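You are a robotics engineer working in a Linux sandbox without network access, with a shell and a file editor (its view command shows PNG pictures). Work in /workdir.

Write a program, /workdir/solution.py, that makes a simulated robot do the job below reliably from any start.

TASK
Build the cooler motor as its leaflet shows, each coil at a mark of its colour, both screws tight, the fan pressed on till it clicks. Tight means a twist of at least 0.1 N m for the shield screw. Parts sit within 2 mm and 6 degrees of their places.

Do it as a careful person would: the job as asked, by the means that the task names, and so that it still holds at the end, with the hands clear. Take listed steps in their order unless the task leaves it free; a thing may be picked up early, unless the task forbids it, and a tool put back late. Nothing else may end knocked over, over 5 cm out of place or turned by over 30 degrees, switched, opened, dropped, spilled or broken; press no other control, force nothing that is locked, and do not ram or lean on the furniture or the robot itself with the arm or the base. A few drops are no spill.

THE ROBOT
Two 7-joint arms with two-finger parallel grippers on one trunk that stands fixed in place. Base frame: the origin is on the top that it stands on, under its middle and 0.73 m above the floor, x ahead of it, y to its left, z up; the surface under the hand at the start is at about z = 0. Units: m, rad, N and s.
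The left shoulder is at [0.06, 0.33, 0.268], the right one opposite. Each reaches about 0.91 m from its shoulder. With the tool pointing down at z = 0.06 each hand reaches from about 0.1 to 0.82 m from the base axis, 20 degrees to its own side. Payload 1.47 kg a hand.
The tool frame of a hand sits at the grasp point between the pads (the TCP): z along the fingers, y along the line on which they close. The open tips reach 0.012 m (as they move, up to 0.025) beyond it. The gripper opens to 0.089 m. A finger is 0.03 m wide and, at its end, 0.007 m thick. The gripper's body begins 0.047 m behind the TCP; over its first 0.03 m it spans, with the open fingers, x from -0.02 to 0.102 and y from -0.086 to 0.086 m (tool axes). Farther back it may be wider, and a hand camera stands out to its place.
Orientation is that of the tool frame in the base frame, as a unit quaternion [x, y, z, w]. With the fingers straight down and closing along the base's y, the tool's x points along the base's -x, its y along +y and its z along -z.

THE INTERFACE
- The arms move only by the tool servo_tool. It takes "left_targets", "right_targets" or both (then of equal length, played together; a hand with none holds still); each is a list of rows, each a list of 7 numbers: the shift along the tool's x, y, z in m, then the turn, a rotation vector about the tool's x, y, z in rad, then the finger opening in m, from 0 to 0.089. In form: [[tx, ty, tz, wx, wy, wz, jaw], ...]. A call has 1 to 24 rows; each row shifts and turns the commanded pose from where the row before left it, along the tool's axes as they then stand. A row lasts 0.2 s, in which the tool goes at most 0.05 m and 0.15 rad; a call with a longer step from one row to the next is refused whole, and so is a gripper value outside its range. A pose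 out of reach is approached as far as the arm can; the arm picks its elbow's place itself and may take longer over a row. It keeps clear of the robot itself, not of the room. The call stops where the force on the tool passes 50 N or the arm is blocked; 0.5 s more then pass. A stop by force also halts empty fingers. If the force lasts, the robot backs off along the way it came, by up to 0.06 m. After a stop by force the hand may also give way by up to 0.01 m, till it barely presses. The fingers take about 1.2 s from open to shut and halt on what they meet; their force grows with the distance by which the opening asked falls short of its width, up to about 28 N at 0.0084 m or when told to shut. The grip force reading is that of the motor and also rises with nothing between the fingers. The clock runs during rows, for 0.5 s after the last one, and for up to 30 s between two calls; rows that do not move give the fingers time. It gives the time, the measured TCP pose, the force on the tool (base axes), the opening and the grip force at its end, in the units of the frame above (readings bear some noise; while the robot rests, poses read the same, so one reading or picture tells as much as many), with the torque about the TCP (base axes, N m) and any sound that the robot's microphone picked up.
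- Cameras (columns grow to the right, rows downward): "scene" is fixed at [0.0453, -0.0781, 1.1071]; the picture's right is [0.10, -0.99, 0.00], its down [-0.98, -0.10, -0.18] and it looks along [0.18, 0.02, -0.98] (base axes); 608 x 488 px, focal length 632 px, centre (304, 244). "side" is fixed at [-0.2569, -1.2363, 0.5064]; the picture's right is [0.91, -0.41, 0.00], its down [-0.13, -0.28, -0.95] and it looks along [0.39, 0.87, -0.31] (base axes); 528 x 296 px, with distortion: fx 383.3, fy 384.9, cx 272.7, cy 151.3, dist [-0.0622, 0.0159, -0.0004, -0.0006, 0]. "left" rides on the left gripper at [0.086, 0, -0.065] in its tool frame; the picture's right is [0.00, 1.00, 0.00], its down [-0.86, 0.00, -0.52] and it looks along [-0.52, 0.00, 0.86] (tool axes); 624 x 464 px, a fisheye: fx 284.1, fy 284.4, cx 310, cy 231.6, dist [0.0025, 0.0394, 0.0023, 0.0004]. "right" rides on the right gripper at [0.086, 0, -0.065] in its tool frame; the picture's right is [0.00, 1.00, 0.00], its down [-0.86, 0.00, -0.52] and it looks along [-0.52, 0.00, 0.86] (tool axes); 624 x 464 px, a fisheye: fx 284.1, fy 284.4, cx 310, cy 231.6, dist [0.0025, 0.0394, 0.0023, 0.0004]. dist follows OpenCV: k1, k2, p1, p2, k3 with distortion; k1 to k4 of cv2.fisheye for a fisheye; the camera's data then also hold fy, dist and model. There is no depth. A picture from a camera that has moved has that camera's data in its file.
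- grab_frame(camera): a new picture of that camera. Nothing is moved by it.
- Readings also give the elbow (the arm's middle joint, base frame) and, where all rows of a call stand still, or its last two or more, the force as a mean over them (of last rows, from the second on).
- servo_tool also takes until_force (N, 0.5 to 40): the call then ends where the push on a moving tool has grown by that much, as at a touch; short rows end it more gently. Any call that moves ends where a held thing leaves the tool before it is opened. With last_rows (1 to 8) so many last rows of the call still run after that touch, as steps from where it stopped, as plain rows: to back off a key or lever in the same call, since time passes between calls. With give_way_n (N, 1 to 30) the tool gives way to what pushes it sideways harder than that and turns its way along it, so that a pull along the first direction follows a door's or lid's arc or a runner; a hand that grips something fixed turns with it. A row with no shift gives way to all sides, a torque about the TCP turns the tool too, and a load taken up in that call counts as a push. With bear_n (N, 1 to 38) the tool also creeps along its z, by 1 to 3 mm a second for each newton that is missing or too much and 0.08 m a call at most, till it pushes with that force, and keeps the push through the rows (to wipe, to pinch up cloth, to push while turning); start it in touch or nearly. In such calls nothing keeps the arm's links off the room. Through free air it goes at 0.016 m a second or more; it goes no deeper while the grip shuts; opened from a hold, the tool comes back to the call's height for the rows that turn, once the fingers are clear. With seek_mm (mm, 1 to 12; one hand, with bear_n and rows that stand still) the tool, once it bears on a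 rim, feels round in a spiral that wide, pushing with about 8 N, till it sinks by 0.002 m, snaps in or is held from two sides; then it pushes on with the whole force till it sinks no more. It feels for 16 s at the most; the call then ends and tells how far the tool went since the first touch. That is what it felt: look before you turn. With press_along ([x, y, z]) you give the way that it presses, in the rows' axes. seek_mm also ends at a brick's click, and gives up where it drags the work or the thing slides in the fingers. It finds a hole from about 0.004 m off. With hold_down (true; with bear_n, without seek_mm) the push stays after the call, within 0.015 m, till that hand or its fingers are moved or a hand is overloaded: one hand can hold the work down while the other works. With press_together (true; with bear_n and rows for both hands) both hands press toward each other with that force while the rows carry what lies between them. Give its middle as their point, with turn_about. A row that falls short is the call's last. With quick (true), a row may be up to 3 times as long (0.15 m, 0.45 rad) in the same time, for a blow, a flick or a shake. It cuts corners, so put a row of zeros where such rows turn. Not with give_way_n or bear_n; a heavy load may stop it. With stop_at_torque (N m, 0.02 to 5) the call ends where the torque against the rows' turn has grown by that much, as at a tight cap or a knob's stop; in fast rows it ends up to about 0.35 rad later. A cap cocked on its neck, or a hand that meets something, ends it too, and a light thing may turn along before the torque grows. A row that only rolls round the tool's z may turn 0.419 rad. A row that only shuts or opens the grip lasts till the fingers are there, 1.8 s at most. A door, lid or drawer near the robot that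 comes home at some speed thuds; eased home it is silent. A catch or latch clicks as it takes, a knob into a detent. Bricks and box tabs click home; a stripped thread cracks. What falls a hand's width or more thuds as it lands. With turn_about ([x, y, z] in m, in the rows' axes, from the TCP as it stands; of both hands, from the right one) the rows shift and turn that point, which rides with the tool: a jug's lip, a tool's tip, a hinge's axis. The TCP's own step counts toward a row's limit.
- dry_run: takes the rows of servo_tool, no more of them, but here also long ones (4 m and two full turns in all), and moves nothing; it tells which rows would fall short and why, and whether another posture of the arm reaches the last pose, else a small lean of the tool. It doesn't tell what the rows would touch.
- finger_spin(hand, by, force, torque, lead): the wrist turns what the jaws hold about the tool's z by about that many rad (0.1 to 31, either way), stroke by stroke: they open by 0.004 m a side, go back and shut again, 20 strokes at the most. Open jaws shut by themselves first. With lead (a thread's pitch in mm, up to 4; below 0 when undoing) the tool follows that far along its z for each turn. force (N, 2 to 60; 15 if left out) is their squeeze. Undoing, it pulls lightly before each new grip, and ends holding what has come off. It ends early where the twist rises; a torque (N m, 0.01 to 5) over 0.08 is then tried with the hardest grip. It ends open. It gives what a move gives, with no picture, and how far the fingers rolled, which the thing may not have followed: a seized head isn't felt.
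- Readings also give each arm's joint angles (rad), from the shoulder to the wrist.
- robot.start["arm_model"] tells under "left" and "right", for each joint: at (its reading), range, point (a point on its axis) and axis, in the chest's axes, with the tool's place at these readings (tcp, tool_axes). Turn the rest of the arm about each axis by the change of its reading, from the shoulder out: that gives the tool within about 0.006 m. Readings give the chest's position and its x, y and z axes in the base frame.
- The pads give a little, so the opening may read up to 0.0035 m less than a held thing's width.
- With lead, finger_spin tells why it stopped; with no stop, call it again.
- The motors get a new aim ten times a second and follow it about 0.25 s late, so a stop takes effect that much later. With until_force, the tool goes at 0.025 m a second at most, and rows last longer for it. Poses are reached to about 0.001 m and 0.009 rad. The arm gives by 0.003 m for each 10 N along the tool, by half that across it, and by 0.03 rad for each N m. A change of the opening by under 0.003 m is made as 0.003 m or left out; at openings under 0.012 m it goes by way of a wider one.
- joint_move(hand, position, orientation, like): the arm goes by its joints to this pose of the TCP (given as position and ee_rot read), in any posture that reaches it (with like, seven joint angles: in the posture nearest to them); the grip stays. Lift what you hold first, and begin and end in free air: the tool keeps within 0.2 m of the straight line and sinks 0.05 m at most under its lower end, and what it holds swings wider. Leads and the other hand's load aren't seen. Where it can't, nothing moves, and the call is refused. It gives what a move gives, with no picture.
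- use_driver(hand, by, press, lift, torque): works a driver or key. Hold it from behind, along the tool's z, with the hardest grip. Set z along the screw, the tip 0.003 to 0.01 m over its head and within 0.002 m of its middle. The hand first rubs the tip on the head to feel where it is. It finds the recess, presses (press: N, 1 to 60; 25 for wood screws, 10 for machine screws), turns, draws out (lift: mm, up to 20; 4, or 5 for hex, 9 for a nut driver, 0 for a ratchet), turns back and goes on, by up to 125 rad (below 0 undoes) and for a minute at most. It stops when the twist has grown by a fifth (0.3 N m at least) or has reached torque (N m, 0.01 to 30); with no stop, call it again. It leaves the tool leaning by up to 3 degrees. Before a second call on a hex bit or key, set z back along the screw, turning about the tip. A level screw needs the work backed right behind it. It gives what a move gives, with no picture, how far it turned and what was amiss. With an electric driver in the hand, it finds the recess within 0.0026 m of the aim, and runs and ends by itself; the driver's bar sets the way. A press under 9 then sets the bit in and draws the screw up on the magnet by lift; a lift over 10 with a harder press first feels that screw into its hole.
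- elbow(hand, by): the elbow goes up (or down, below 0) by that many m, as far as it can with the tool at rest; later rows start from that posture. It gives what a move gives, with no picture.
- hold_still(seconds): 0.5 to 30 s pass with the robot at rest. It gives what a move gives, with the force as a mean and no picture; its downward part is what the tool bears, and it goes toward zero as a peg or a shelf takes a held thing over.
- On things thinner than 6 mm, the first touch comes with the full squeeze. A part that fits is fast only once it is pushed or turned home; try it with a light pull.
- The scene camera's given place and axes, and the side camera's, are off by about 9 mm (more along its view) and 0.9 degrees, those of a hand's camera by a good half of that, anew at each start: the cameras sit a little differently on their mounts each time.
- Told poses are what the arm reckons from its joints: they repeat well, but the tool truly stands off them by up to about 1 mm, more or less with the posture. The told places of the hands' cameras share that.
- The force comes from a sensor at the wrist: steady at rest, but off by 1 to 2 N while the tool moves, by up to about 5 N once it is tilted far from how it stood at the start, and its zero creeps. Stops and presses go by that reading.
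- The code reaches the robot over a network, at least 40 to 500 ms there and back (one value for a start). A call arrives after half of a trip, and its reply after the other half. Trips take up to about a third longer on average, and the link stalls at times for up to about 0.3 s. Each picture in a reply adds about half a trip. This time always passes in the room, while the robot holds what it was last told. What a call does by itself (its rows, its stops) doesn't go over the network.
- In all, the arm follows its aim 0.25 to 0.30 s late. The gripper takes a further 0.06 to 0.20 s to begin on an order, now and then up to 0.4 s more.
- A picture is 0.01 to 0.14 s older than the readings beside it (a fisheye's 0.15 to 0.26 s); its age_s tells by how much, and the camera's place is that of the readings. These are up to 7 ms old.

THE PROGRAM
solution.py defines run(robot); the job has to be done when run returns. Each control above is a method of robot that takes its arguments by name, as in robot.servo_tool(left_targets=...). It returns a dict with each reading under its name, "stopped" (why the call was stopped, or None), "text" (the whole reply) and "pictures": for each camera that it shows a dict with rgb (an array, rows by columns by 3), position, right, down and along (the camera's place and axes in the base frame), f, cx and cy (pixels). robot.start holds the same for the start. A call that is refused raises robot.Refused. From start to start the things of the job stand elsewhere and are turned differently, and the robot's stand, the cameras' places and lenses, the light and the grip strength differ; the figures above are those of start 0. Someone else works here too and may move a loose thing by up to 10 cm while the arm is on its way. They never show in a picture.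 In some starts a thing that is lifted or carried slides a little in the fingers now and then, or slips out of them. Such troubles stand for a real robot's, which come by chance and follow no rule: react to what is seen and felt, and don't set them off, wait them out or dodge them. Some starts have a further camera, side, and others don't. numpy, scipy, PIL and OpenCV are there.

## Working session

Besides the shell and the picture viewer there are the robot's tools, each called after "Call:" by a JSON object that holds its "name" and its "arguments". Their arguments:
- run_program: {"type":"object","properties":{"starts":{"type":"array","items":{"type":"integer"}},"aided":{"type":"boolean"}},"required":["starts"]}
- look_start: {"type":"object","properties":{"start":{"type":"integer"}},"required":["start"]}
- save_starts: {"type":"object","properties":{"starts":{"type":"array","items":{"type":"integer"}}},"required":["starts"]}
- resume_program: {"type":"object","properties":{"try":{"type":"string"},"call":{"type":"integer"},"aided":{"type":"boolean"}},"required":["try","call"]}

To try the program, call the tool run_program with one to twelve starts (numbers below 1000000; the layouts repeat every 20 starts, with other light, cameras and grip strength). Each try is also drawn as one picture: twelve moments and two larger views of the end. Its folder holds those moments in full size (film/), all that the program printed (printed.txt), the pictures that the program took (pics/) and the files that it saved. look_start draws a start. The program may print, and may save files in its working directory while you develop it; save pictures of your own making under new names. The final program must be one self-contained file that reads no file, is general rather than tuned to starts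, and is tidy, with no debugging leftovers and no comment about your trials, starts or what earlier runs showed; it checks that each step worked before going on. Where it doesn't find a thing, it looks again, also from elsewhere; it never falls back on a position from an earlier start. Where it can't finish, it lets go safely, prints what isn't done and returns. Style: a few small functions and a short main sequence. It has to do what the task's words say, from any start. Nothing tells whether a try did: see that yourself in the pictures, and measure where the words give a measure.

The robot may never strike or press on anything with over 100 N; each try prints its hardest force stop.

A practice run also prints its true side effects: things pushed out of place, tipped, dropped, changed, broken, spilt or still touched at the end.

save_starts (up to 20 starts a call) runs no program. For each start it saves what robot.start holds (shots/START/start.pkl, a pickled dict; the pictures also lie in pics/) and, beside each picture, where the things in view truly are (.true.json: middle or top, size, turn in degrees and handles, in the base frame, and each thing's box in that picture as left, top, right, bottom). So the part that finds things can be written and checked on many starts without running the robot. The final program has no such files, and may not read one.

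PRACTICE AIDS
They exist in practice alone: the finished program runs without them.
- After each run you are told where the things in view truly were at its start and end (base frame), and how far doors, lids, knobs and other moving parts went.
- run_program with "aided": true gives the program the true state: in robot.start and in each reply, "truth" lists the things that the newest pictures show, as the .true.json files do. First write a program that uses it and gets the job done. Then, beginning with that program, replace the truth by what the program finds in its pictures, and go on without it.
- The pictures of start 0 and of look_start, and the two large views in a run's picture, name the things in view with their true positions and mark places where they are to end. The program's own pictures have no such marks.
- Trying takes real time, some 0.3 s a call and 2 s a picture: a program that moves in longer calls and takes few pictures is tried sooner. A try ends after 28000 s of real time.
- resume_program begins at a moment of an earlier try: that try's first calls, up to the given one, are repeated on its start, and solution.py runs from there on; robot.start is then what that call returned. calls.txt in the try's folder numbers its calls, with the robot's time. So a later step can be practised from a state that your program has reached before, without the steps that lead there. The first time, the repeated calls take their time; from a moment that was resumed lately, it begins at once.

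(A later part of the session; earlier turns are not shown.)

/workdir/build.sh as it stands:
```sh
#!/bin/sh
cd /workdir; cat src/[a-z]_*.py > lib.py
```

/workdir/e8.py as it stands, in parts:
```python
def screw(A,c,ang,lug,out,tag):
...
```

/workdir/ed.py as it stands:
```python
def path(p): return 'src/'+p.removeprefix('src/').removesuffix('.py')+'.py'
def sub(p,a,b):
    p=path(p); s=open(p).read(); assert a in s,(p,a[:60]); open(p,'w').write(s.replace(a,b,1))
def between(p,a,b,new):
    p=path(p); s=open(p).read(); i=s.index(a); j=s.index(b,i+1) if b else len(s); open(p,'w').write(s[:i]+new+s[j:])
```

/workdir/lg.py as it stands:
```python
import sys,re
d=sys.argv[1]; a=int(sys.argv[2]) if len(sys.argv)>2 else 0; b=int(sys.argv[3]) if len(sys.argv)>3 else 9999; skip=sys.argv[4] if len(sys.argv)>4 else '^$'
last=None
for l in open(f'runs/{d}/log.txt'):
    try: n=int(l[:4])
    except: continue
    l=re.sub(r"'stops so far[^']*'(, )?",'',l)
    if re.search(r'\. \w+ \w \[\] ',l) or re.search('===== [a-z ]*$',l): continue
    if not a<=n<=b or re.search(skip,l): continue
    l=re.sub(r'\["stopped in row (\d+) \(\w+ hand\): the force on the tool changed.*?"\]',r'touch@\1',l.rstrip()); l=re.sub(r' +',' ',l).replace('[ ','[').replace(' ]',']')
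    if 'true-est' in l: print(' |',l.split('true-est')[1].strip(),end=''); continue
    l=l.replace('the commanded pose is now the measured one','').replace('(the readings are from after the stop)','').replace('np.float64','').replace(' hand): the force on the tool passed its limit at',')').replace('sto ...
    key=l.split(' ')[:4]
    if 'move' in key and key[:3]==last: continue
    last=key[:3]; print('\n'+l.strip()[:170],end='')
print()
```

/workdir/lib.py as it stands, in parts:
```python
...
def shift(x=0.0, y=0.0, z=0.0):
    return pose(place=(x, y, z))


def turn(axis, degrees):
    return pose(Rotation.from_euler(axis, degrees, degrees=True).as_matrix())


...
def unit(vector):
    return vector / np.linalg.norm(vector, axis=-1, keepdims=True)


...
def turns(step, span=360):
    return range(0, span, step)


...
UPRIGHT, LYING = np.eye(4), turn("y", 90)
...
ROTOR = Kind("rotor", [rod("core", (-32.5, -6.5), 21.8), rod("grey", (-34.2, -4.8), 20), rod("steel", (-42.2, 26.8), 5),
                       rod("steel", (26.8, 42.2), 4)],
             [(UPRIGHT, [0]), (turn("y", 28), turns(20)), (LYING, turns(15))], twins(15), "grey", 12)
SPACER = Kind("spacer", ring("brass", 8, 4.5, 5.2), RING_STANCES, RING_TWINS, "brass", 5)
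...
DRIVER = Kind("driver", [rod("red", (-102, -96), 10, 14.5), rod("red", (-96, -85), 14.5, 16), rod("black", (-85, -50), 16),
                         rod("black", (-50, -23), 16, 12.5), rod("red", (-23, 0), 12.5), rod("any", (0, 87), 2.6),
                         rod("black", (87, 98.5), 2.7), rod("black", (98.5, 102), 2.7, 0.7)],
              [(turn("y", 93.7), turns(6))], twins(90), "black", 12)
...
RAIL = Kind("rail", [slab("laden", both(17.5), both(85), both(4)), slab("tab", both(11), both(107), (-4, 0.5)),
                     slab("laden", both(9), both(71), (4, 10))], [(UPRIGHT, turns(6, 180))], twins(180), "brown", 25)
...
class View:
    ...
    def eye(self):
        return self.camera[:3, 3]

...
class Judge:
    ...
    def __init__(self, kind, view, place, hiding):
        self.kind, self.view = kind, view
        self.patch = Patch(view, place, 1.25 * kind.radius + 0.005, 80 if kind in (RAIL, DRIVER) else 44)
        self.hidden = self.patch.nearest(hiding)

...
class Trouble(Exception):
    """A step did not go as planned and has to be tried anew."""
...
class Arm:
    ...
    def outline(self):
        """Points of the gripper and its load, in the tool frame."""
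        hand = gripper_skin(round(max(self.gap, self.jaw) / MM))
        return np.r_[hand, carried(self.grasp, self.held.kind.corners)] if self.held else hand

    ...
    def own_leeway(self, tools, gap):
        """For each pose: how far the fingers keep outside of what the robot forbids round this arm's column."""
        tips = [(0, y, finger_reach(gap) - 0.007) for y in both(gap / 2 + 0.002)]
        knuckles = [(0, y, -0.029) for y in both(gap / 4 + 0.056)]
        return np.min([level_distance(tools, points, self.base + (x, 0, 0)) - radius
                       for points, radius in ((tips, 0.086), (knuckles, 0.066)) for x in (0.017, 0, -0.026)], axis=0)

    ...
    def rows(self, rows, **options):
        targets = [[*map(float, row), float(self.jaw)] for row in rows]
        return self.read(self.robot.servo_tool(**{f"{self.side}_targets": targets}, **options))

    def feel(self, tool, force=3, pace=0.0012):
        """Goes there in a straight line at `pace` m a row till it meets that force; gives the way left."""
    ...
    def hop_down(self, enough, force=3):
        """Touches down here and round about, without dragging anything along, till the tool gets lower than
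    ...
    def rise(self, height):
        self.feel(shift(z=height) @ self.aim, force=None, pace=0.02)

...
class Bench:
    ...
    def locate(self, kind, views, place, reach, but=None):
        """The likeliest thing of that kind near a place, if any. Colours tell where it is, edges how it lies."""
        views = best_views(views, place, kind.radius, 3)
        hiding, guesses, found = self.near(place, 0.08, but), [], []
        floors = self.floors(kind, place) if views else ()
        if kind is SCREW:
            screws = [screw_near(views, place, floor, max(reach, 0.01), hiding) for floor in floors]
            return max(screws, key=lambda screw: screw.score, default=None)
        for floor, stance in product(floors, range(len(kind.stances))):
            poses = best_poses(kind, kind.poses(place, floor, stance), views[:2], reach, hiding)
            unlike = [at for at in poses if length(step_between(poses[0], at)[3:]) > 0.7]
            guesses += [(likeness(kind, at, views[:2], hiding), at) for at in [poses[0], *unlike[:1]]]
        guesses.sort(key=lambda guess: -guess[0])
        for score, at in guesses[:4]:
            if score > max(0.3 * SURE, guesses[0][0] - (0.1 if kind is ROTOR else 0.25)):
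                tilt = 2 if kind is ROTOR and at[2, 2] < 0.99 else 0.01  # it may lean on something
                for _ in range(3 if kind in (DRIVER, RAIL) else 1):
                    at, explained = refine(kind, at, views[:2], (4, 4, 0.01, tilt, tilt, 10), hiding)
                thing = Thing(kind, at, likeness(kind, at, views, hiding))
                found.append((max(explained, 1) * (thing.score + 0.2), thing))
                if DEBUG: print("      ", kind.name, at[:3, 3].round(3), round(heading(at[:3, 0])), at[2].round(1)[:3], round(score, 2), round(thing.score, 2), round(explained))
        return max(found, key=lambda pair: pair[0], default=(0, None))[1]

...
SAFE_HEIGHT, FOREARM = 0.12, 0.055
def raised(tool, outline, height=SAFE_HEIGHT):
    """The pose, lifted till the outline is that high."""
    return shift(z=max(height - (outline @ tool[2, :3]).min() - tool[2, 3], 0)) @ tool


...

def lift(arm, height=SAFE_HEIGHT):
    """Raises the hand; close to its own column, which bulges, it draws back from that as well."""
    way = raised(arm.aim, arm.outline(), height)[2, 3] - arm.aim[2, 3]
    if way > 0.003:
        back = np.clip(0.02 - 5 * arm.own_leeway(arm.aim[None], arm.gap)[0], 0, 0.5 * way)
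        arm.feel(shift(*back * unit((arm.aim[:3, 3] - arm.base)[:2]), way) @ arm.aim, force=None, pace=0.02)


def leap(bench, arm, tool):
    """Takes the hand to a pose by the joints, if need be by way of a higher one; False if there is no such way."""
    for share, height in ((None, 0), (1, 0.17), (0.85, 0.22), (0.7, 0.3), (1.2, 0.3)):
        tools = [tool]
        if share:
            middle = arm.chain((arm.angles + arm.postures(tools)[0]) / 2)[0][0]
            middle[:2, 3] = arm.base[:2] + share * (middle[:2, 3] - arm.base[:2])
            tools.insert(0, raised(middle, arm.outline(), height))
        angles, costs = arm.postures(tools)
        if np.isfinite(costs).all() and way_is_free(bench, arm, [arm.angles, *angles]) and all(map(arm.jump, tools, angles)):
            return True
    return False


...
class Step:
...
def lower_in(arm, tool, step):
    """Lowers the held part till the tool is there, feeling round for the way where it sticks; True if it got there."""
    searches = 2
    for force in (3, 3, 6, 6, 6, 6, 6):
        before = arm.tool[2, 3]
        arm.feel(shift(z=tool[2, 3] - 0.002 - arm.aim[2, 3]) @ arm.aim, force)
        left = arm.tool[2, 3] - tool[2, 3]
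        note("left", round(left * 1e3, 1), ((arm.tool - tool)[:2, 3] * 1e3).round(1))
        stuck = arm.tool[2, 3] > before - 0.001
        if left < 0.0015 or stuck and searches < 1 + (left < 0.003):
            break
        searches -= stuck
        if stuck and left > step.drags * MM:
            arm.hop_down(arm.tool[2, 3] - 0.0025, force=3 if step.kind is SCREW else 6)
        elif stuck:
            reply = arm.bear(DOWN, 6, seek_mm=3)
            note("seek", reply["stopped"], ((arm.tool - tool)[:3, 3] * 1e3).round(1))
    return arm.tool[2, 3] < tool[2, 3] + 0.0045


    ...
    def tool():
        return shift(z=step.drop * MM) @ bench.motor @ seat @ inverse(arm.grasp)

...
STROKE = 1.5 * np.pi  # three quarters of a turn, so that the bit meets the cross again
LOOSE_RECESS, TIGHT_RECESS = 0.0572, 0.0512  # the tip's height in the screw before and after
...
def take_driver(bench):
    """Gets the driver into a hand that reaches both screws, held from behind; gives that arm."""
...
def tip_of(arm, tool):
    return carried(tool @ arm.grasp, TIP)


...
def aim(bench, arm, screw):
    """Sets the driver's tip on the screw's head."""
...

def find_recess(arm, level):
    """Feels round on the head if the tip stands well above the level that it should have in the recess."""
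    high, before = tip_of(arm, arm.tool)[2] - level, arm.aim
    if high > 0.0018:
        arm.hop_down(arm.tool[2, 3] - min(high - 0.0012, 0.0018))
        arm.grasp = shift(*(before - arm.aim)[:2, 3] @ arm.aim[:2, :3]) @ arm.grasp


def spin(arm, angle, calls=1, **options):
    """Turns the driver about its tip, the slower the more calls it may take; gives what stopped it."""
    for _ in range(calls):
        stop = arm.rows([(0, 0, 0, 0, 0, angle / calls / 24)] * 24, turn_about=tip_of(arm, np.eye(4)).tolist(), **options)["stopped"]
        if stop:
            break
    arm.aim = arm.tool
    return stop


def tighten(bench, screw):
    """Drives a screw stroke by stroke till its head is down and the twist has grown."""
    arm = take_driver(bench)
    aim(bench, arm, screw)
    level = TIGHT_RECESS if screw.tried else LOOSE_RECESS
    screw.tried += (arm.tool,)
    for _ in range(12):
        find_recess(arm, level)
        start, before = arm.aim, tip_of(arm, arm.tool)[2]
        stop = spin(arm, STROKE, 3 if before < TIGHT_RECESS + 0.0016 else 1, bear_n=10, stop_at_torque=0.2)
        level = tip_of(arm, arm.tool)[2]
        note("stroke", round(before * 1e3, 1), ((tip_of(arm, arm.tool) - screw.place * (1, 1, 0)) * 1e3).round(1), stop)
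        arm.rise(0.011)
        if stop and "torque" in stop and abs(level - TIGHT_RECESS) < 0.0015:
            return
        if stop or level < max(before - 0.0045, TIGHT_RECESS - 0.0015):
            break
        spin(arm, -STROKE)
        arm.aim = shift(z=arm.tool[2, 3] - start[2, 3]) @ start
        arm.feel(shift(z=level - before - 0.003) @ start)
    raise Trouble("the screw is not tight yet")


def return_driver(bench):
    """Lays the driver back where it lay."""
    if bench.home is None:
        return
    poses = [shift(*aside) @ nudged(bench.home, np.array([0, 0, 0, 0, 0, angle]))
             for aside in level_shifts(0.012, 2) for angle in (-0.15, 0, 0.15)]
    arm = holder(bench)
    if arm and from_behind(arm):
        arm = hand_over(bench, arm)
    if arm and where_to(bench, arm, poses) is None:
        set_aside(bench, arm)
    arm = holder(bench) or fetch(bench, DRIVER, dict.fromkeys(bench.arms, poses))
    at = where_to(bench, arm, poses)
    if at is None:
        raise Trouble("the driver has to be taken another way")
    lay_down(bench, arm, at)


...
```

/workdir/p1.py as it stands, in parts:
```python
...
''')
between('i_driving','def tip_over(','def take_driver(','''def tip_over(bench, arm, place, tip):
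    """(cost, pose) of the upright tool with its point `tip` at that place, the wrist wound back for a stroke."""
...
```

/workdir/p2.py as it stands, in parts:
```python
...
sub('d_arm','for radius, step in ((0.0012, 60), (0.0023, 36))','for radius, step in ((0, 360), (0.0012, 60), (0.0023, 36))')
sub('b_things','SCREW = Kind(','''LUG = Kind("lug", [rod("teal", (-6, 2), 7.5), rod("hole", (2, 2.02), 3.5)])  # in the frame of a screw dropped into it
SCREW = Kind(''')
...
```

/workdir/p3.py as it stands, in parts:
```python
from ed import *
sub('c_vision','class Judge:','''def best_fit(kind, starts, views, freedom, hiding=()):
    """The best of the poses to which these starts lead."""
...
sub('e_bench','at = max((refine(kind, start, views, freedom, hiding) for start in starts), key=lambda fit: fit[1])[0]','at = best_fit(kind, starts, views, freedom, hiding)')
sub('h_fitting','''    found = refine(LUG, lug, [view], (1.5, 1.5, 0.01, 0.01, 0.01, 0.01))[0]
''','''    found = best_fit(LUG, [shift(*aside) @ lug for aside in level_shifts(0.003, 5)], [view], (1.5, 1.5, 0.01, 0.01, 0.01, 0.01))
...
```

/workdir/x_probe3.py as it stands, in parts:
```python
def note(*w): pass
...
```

```bash
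cd /workdir && cat > e_4.py <<'EOF'
from ed import *
sub('b_things','(turn("y", 28), turns(20)), (LYING, turns(15))]','(turn("y", 28), turns(15)), (LYING, turns(8))]')
sub('c_vision','80 if kind in (RAIL, DRIVER) else 44','80 if kind in (RAIL, DRIVER, ROTOR) else 44')
sub('e_bench','for _ in range(3 if kind in (DRIVER, RAIL) else 1):','for _ in range(3 if kind in (DRIVER, RAIL) else 1 + (kind is ROTOR)):')
sub('e_bench','tilt = 2 if kind is ROTOR and at[2, 2] < 0.99 else 0.01','tilt = 0.2 if kind is ROTOR and at[2, 2] < 0.99 else 0.01')
EOF
python e_4.py; ./build.sh; timeout 550 python t86.py
```

```text
56:376/1 t90>91 e1.9 y-3 s0.67 | 56:379/1 t90>90 e3.6 y-1 s0.71 | 56:382/1 t90>91 e2.5 y-3 s0.66 | 56:398/1 t90>90 e2.8 y-0 s0.68 | 56:401/1 t90>90 e3.5 y-2 s0.72 | 56:403/1 t90>90 e37.0 y2 s0.37 | 56:405/1 t90>90 e2.7 y-4 s0.75 | 56:408/1 t90>90 e3.4 y-2 s0.74 | 56:411/2 t90>89 e1.7 y-2 s0.66 | 56:426/1 t90>90 e2.9 y-2 s0.58 | 74:555/1 t0>0 e1.0 y0 s0.91 | 74:575/1 t90>90 e2.9 y0 s0.72 | 74:578/2 t90>88 e1.4 y-0 s0.70 | 74:595/1 t90>90 e1.4 y0 s0.72 | 74:598/2 t90>89 e0.4 y1 s0.75 | 74:602/1 t90>90 e1.1 y1 s0.73 | 74:605/1 t90>90 e0.9 y-1 s0.75 | 74:608/2 t90>89 e0.4 y1 s0.73 | 74:613/1 t90>90 e3.0 y-1 s0.71 | 74:616/1 t90>90 e1.3 y-1 s0.74 | 74:619/2 t90>90 e0.2 y1 s0.76 | 74:634/1 t90>90 e3.0 y2 s0.57 | 74:638/1 t90>90 e2.2 y-4 s0.58 | 74:641/1 t90>90 e2.9 y4 s0.74 | 74:644/2 t90>89 e3.2 y0 s0.79 | 76:416/1 t90>91 e0.8 y-3 s0.68 | 76:419/2 t90>90 e0.7 y-0 s0.49 | 76:437/1 t90>90 e2.6 y-2 s0.62 | 76:440/2 t90>90 e1.1 y-3 s0.64 | 76:455/1 t90>90 e1.7 y-2 s0.70 | 76:458/2 t90>90 e1.7 y-2 s0.70 | 66:383/1 t0>0 e1.3 y0 s0.69 | 66:402/1 t90>90 e2.7 y-1 s0.68 | 66:405/2 t90>89 e2.8 y-3 s0.76 | 50:473/1 t31>28 e1.9 y-10 s0.62 | 50:476/2 t31>28 e1.8 y-10 s0.63 | 50:425/1 t31>28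 e2.1 y-15 s0.67 | 50:428/2 t31>28 e2.2 y-14 s0.66 | 60:394/1 t0>0 e2.1 y0 s0.90 | 61:346/1 t0>0 e0.9 y0 s0.90 | 
median 2.026394443571145 >4mm 1 40 cpu 2.6882103737
```

View /workdir/v/a.jpg

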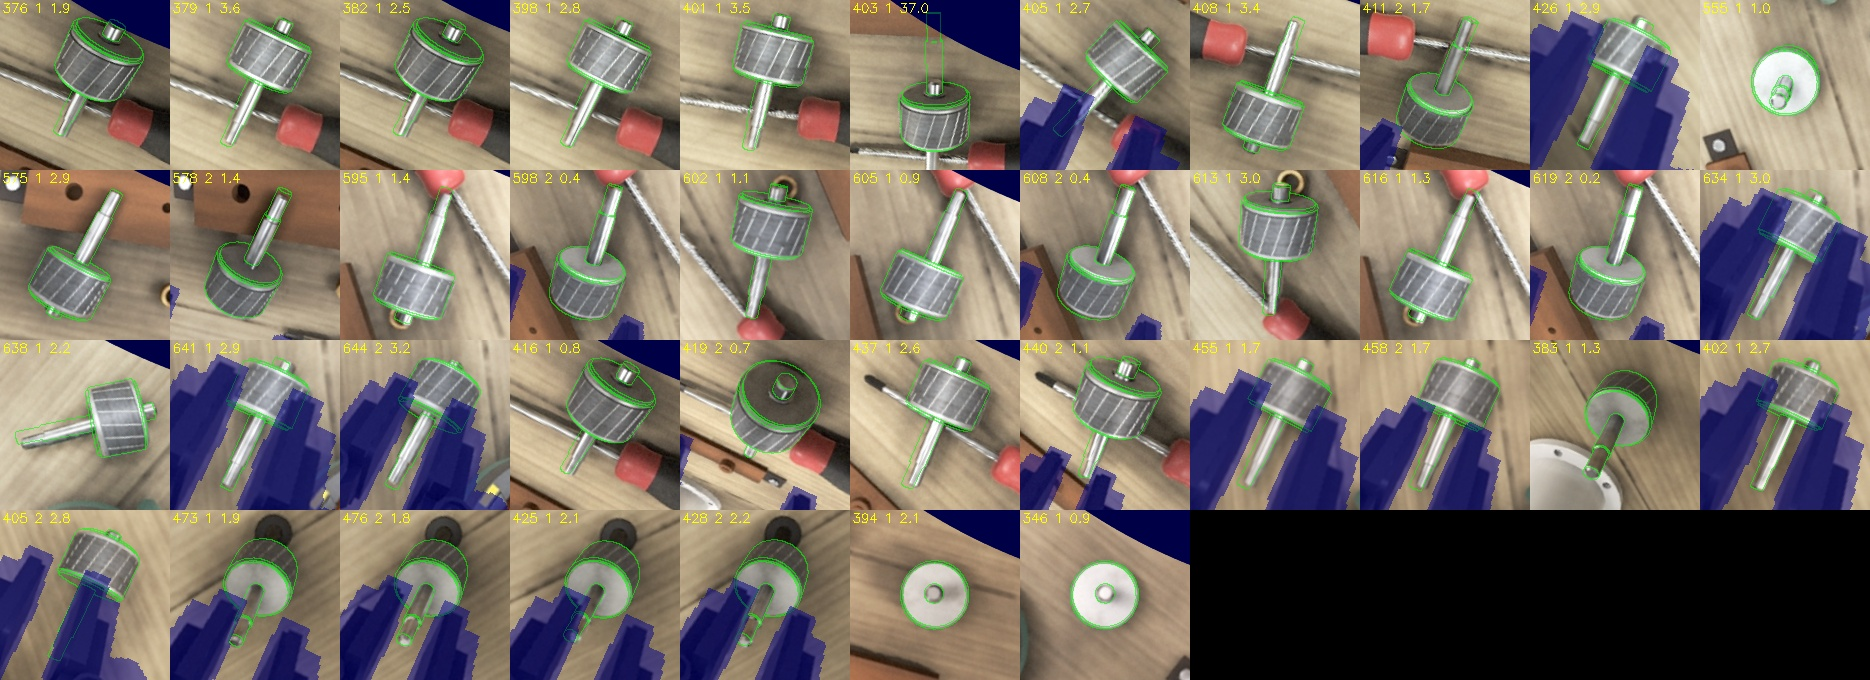

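```bash
cd /workdir && cat > e_5.py <<'EOF'
from ed import *
between('f_moves','def lift(','def leap(','''def lift(arm, height=SAFE_HEIGHT):
    """Raises the hand; close to its own column, which bulges, it draws back from that as well."""
    outward = unit((arm.aim[:3, 3] - arm.base)[:2])
    for slope, wanted, way in ((0.7, 0.004, 0.02), (4, 0.006, np.inf)):
        way = min(way, raised(arm.aim, arm.outline(), height)[2, 3] - arm.aim[2, 3])
        back = max(wanted - arm.own_leeway(arm.aim[None], arm.gap)[0], 0)
        if way > 0.003 and (back or slope > 1):
            arm.feel(shift(*back * outward, way) @ arm.aim, force=None, pace=0.02)


''')
between('f_moves','def lift(','def leap(','''def lift(arm, height=SAFE_HEIGHT):
    """Raises the hand; close to its own column, which bulges, it first draws back from that."""
    top, short = raised(arm.aim, arm.outline(), height)[2, 3], 0.005 - arm.own_leeway(arm.aim[None], arm.gap)[0]
    if top > arm.aim[2, 3] + 0.003:
        if short > 0:
            arm.feel(shift(*unit((arm.aim[:3, 3] - arm.base)[:2]) * (short + 0.01), 0.7 * (short + 0.01)) @ arm.aim, None, 0.02)
        arm.rise(max(top - arm.aim[2, 3], 0))


''')
sub('h_fitting','arm.feel(shift(z=tool[2, 3] - 0.002 - arm.aim[2, 3]) @ arm.aim, force)','arm.feel(shift(z=tool[2, 3] - 0.001 - arm.aim[2, 3]) @ arm.aim, force)')
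between('i_driving','def find_recess(','def return_driver(','''def find_recess(arm, level):
    """Feels round on the head if the tip stands well above the level that it should have in the recess.
    A stroke about a point beside the true tip swings the driver, so the way felt tells where that tip is."""
    high, before = tip_of(arm, arm.tool)[2] - level, arm.aim
    if high > 0.0018:
        arm.hop_down(arm.tool[2, 3] - min(high - 0.0012, 0.0018))
        x, y, _ = (before - arm.aim)[:2, 3] @ arm.aim[:2, :3]
        arm.grasp = shift((y + x) / 2, (y - x) / 2) @ arm.grasp


def spin(arm, angle, calls=2, **options):
    """Turns the driver about its tip, the slower the more calls it may take; gives what stopped it."""
    for _ in range(calls):
        stop = arm.rows([(0, 0, 0, 0, 0, angle / calls / 17)] * 17, turn_about=tip_of(arm, np.eye(4)).tolist(), **options)["stopped"]
        if stop:
            break
    arm.aim = arm.tool
    return stop


def tighten(bench, screw):
    """Drives a screw stroke by stroke till its head is down and the twist has grown."""
    arm = take_driver(bench)
    aim(bench, arm, screw)
    level = TIGHT_RECESS if screw.tried else LOOSE_RECESS
    screw.tried += (arm.tool,)
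    for _ in range(12):
        find_recess(arm, level)
        start, before = arm.aim, tip_of(arm, arm.tool)[2]
        if not arm.halted:
            raise Trouble("the driver has slid in the hand or off the screw")
        stop = spin(arm, STROKE, 4 if min(before, level) < TIGHT_RECESS + 0.0012 else 2, bear_n=10, stop_at_torque=0.2)
        level = tip_of(arm, arm.tool)[2]
        note("stroke", round(before * 1e3, 1), ((tip_of(arm, arm.tool) - screw.place * (1, 1, 0)) * 1e3).round(1), stop)
        arm.rise(0.011)
        if stop and "torque" in stop and abs(level - TIGHT_RECESS) < 0.0016:
            return
        if stop or level < max(before - 0.0045, TIGHT_RECESS - 0.002):
            break
        spin(arm, -STROKE)
        arm.aim = shift(z=arm.tool[2, 3] - start[2, 3]) @ start
        arm.feel(shift(z=level - before - 0.004) @ start)
    raise Trouble("the screw is not tight yet")


''')
EOF
python e_5.py && ./build.sh; grep -h REFUSED runs/037_start{50,63,65,66,68}/log.txt | grep -v servo_tool | cut -c1-260 | awk 'NR<=4 || NR>24'; python lg.py 037_start50 590 660 'track|held|gap|touch@|hop|REFUSED' | cut -c1-150 | head -30;  python lg.py 037_start47 68 80 | cut -c1-200 | head
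```

```text
 632 REFUSED joint_move right [ 0.358 -0.003  0.154] [ 0.69 -0.68 -0.19 -0.19] [ 0.73 -0.14 -0.    2.54  0.86  0.54  1.57] it found no way there; nothing moved
 632 REFUSED joint_move right [ 0.431 -0.073  0.207] [ 0.91 -0.32  0.14 -0.23] [ 0.61 -0.31 -0.    2.66  0.13  0.26  1.17] it found no way there; nothing moved
 632 REFUSED joint_move right [ 0.376 -0.111  0.257] [ 0.91 -0.32  0.14 -0.23] [ 0.59 -0.69 -0.    2.77  0.08  0.52  1.21] it found no way there; nothing moved
 632 REFUSED joint_move right [ 0.32  -0.15   0.337] [ 0.91 -0.32  0.14 -0.23] [ 0.58 -1.03  0.    2.7   0.06  0.94  1.23] it found no way there; nothing moved
 635 REFUSED joint_move right [0.447 0.129 0.33 ] [ 0.88 -0.26  0.15 -0.37] [ 0.87 -0.05 -0.    2.19  0.04  0.18  1.42] it found no way there; nothing moved
 155 REFUSED joint_move left [0.101 0.447 0.15 ] [ 0.85 -0.49  0.17  0.1 ] [-1.59 -1.01 -0.    2.98  0.18  1.51 -2.68] it found no way there; nothing moved
 156 REFUSED joint_move left [0.101 0.447 0.15 ] [ 0.85 -0.49  0.17  0.1 ] [-1.59 -1.01 -0.    2.98  0.18  1.51 -2.68] it found no way there; nothing moved
 157 REFUSED joint_move left [0.101 0.447 0.15 ] [ 0.85 -0.49  0.17  0.1 ] [-1.59 -1.01 -0.    2.98  0.18  1.51 -2.68] it found no way there; nothing moved
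 500 REFUSED joint_move right [ 0.354 -0.085  0.154] [ 0.7   0.67 -0.19  0.19] [ 0.89  0.14 -0.    2.1  -0.32  1.37 -0.5 ] it found no way there; nothing moved
 409 REFUSED joint_move left [ 0.365 -0.185  0.187] [ 0.92  0.13 -0.38  0.05] [0.77 0.8  0.01 1.11 0.66 1.66 0.96] it found no way there; nothing moved
 697 REFUSED joint_move right [ 0.297 -0.001  0.155] [ 0.77 -0.58 -0.21 -0.16] [ 0.78 -0.23 -0.    2.61  0.83  0.66  1.44] it found no way there; nothing moved

591 confirm screw 0.44 [-0.5 0.5 0. 0. 0. 0.] | [-1. -0.8 -0.8] yaw 120.0 117 tilt 81
594 confirm screw 0.48 [0. -0.5 0. 0. 0. 0.] | [-1. -0.3 -0.8] yaw 120.0 117 tilt 81 | [-2. -0. 0.] yaw -89.0 -179 tilt 0 | [-0.7 0.1 -0.5] yaw 93.0 9
608 lug [0.8 -0.8]
611 . servo_tool r touch@12 [0.9 -0.2 0.8]
611 left 4.7 [0.3 -0.5]
612 . servo_tool r touch@3 [0.8 -0.4 0.8]
612 left 4.7 [0.3 -0.5]
614 left -2.2 [-0.9 3.7]
620 . servo_tool r touch@14 [1.1 0.2 0.9]
620 proud 0.1
621 ===== job 16 t 1358.6 real 3074 cpu 342
622 move screw 4.9 ('right', 2.5)
625 confirm screw 0.51 [-1. -1.5 0. -0. 0. -9.] | [-122.5 183.7 43.2] yaw 90.0 18 tilt 0
628 confirm screw 0.54 [0.5 0.5 0. 0. 0. 0.] | [-123. 183.2 43.2] yaw 90.0 18 tilt 0 | [-2.8 2.1 0.] yaw -90.0 -179 tilt 0 | [-5. 58.4 -84.4] yaw 90.0
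645 lug [1.6 0.7]
648 . servo_tool r touch@5 [0.9 0.7 1.]
648 left 12.2 [-0.2 0.2]
649 . servo_tool r touch@2 [1.1 0.7 1.]
649 left 12.2 [-0.1 0.2]
651 . servo_tool r touch@6 [1.1 0.6 0.8]
653 . servo_tool r touch@5 [1.2 0.6 0.9]
655 . servo_tool r touch@5 [1. 0.8 0.8]
657 . servo_tool r touch@5 [0.9 0.7 0.9]
659 . servo_tool r touch@5 [0.9 0.6 0.8]

70 confirm washer 0.76 [-0.3 0.9 0. 0. -0. 5.9] | [0.7 0.4 -0.] yaw -90.0 80 tilt 0
73 confirm washer 0.65 [-0.2 -0. -0. 0. 0. 1.7] | [0.9 0.4 -0.] yaw -90.0 81 tilt 0
73 !! there is no room for the fingers at the washer; trying again
74 move washer 2.1 ('left', 0.0)
76 confirm washer 0.71 [-0.3 0.9 0. -0. -0. -6.] | [1.2 -0.5 -0.] yaw -90.0 -75 tilt 0
79 confirm washer 0.67 [0.2 -0.3 -0. -0. 0. 2.9] | [1. -0.2 -0.] yaw -90.0 -72 tilt 0
```

```bash
cd /workdir && python lg.py 037_start68 335 420 'track|held|gap|touch@|hop|left |proud|move' | cut -c1-230 | head -24; python lg.py 037_start76 250 345 'track|held|gap|touch@|hop|left |proud|move' | cut -c1-230 | head -24; python lg.py 037_start74 428 515 'track|held|gap|touch@|hop|left |proud|move' | cut -c1-230 | head -24
```

```text
335 confirm yellow coil 0.48 [0.6 0.8 -0. 0. 0. -0.3] | [0.4 -1.1 0.] yaw -34.0 -34 tilt 0
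339 !! the yellow coil slipped out; trying again
350 yellow coil yellow 6 [(0.281, 0.108, 0.55)]
354 confirm yellow coil 0.57 [0.8 -1.3 0. 0. 0. 0.9] | [0.6 -0.9 0.] yaw 15.0 15 tilt 0
357 confirm yellow coil 0.59 [0. -0.2 -0. 0. -0. 0.] | [0.6 -0.7 0.] yaw 15.0 15 tilt 0 | [1.3 0.5 0.8] yaw 135.0 135 tilt 0 | [2. 0.6 1.8] yaw 135.0 134 tilt 0
369 . servo_tool r touch@24 [-0.9 -0.5 -1.6]
370 . servo_tool r touch@4 [-0.9 -0.5 -1.8]
377 . servo_tool r touch@13 [-0.1 -0.4 0.2]
378 ===== job 9 t 1015.3 real 2070 cpu 280
383 confirm yellow coil 0.57 [0.3 0.6 -0. 0. -0. -0.5] | [-2.7 -1.6 0.] yaw 139.0 139 tilt 0
386 confirm yellow coil 0.51 [-0.4 -0.3 0. -0. -0. -0.6] | [-2.3 -1.3 0.] yaw 139.0 138 tilt 0 | [0.1 -1.9 0.2] yaw -92.0 -90 tilt 0
400 confirm yellow coil 0.66 [0.8 0.5 0. 0. -0. -2.5] | [0.2 -0.5 -0.] yaw -92.0 -93 tilt 0 | [-49.8 -59.5 -0.] yaw -90.0 -93 tilt 0
403 !! the yellow coil is not where it was; trying again
413 yellow coil yellow 5 [(0.371, -0.089, 0.56)]
417 confirm yellow coil 0.63 [1.2 -0.4 -0. -0. 0. -0.4] | [-0.9 -0.1 -0.] yaw -90.0 -90 tilt 0
420 confirm yellow coil 0.63 [-0.4 -0.1 -0. -0. 0. 0.7] | [-0.5 0.1 0.] yaw -90.0 -89 tilt 0

253 !! the yellow coil slipped out; trying again
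264 yellow coil yellow 3 [(0.187, -0.085, 0.63)]
268 confirm yellow coil 0.38 [-0.5 -1.1 -0. 0. 0. -2.2] | [-0.3 0.3 0.] yaw -29.0 -30 tilt 0
271 confirm yellow coil 0.5 [-0. 0.9 -0. -0. 0. 1.3] | [-0.3 -0.6 0.] yaw -29.0 -28 tilt 0 | [-0.8 -0.2 -1.9] yaw -135.0 -135 tilt 0 | [-0.4 -0. -0.9] yaw -135.0 -135 tilt 1
283 . servo_tool r touch@21 [1.1 -2.1 -0.9]
284 . servo_tool r touch@4 [0.6 0.6 -1.1]
286 . servo_tool r touch@3 [0.2 0.4 0.7]
292 . servo_tool r touch@13 [0.5 0.6 0.3]
293 ===== job 8 t 697.9 real 1645 cpu 203
297 confirm yellow coil 0.55 [0.2 -0.6 0. -0. 0. -0.5] | [-0.7 0.1 -0.] yaw -164.0 -164 tilt 0
300 confirm yellow coil 0.6 [-0.5 0.7 -0. -0. 0. 0.8] | [-0.2 -0.6 0.] yaw -164.0 -163 tilt 0 | [-0.2 -1.3 -1.5] yaw 135.0 134 tilt 0 | [-1. -1.1 -0.8] yaw 136.0 135 tilt 1
313 . servo_tool r touch@9 [0.5 0.6 0.1]
319 . servo_tool r touch@14 [0.3 0.5 0.2]
320 ===== job 9 t 755.4 real 1739 cpu 211
324 confirm yellow coil 0.66 [-1. -0.2 0. 0. -0. 0.8] | [0.2 -1.1 0.] yaw 6.0 6 tilt 0 | [26.2 -87.1 0.] yaw 12.0 6 tilt 0
327 !! the yellow coil is not where it was; trying again
338 yellow coil yellow 1 [(0.234, 0.073, 0.64)]
342 confirm yellow coil 0.41 [0.5 -0.4 0. 0. 0. -0.8] | [-0.9 -0. 0.] yaw 12.0 12 tilt 0
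345 confirm yellow coil 0.55 [-0.3 0.2 -0. -0. -0. 0.5] | [-0.5 -0.2 0.] yaw 12.0 12 tilt 0

428 confirm yellow coil 0.64 [-0.6 1.3 0. -0. 0. 2.] | [1.7 -1.1 0.] yaw -11.0 -10 tilt 0
431 confirm yellow coil 0.63 [0.2 -0.4 -0. -0. 0. 0.1] | [1.5 -0.7 0.] yaw -11.0 -10 tilt 0
435 !! the yellow coil slipped out; trying again
444 yellow coil yellow 1 [(0.221, 0.315, 0.57)]
448 confirm yellow coil 0.47 [-2.3 -0.1 0. -0. -0. 11.9] | [0.8 -0.1 -0.] yaw 21.0 21 tilt 0
451 confirm yellow coil 0.57 [0.3 0.2 -0. 0. -0. 0.] | [0.5 -0.3 0.] yaw 21.0 21 tilt 0 | [-0.3 -0.8 0.4] yaw -90.0 -90 tilt 0
465 confirm yellow coil 0.67 [-1.9 0.7 0. 0. -0. 0.] | [1.9 -0.7 -0.] yaw -90.0 -90 tilt 0
468 confirm yellow coil 0.7 [0.6 -0.2 -0. -0. 0. -0.4] | [1.3 -0.5 0.] yaw -90.0 -90 tilt 0 | [1.1 -1.1 0.5] yaw -135.0 -135 tilt 1 | [0.9 -0.2 1.7] yaw -135.0 -135 tilt 1
488 ===== job 10 t 1225.3 real 2352 cpu 295
492 confirm yellow coil 0.39 [-0.3 -1.2 0. -0. -0. 0.5] | [0.3 0.1 0.] yaw -144.0 -144 tilt 180 | [-36.7 71.1 0.] yaw -147.0 -144 tilt 180
495 !! the yellow coil is not where it was; trying again
505 yellow coil yellow 1 [(0.185, 0.386, 0.49)]
509 confirm yellow coil 0.38 [-1.5 -0.3 0. -0. -0. -0.1] | [0.8 -0.9 0.] yaw -147.0 -147 tilt 180
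512 confirm yellow coil 0.42 [0.4 0.1 -0. -0. 0. -0.9] | [0.5 -1. 0.] yaw -147.0 -148 tilt 180
```

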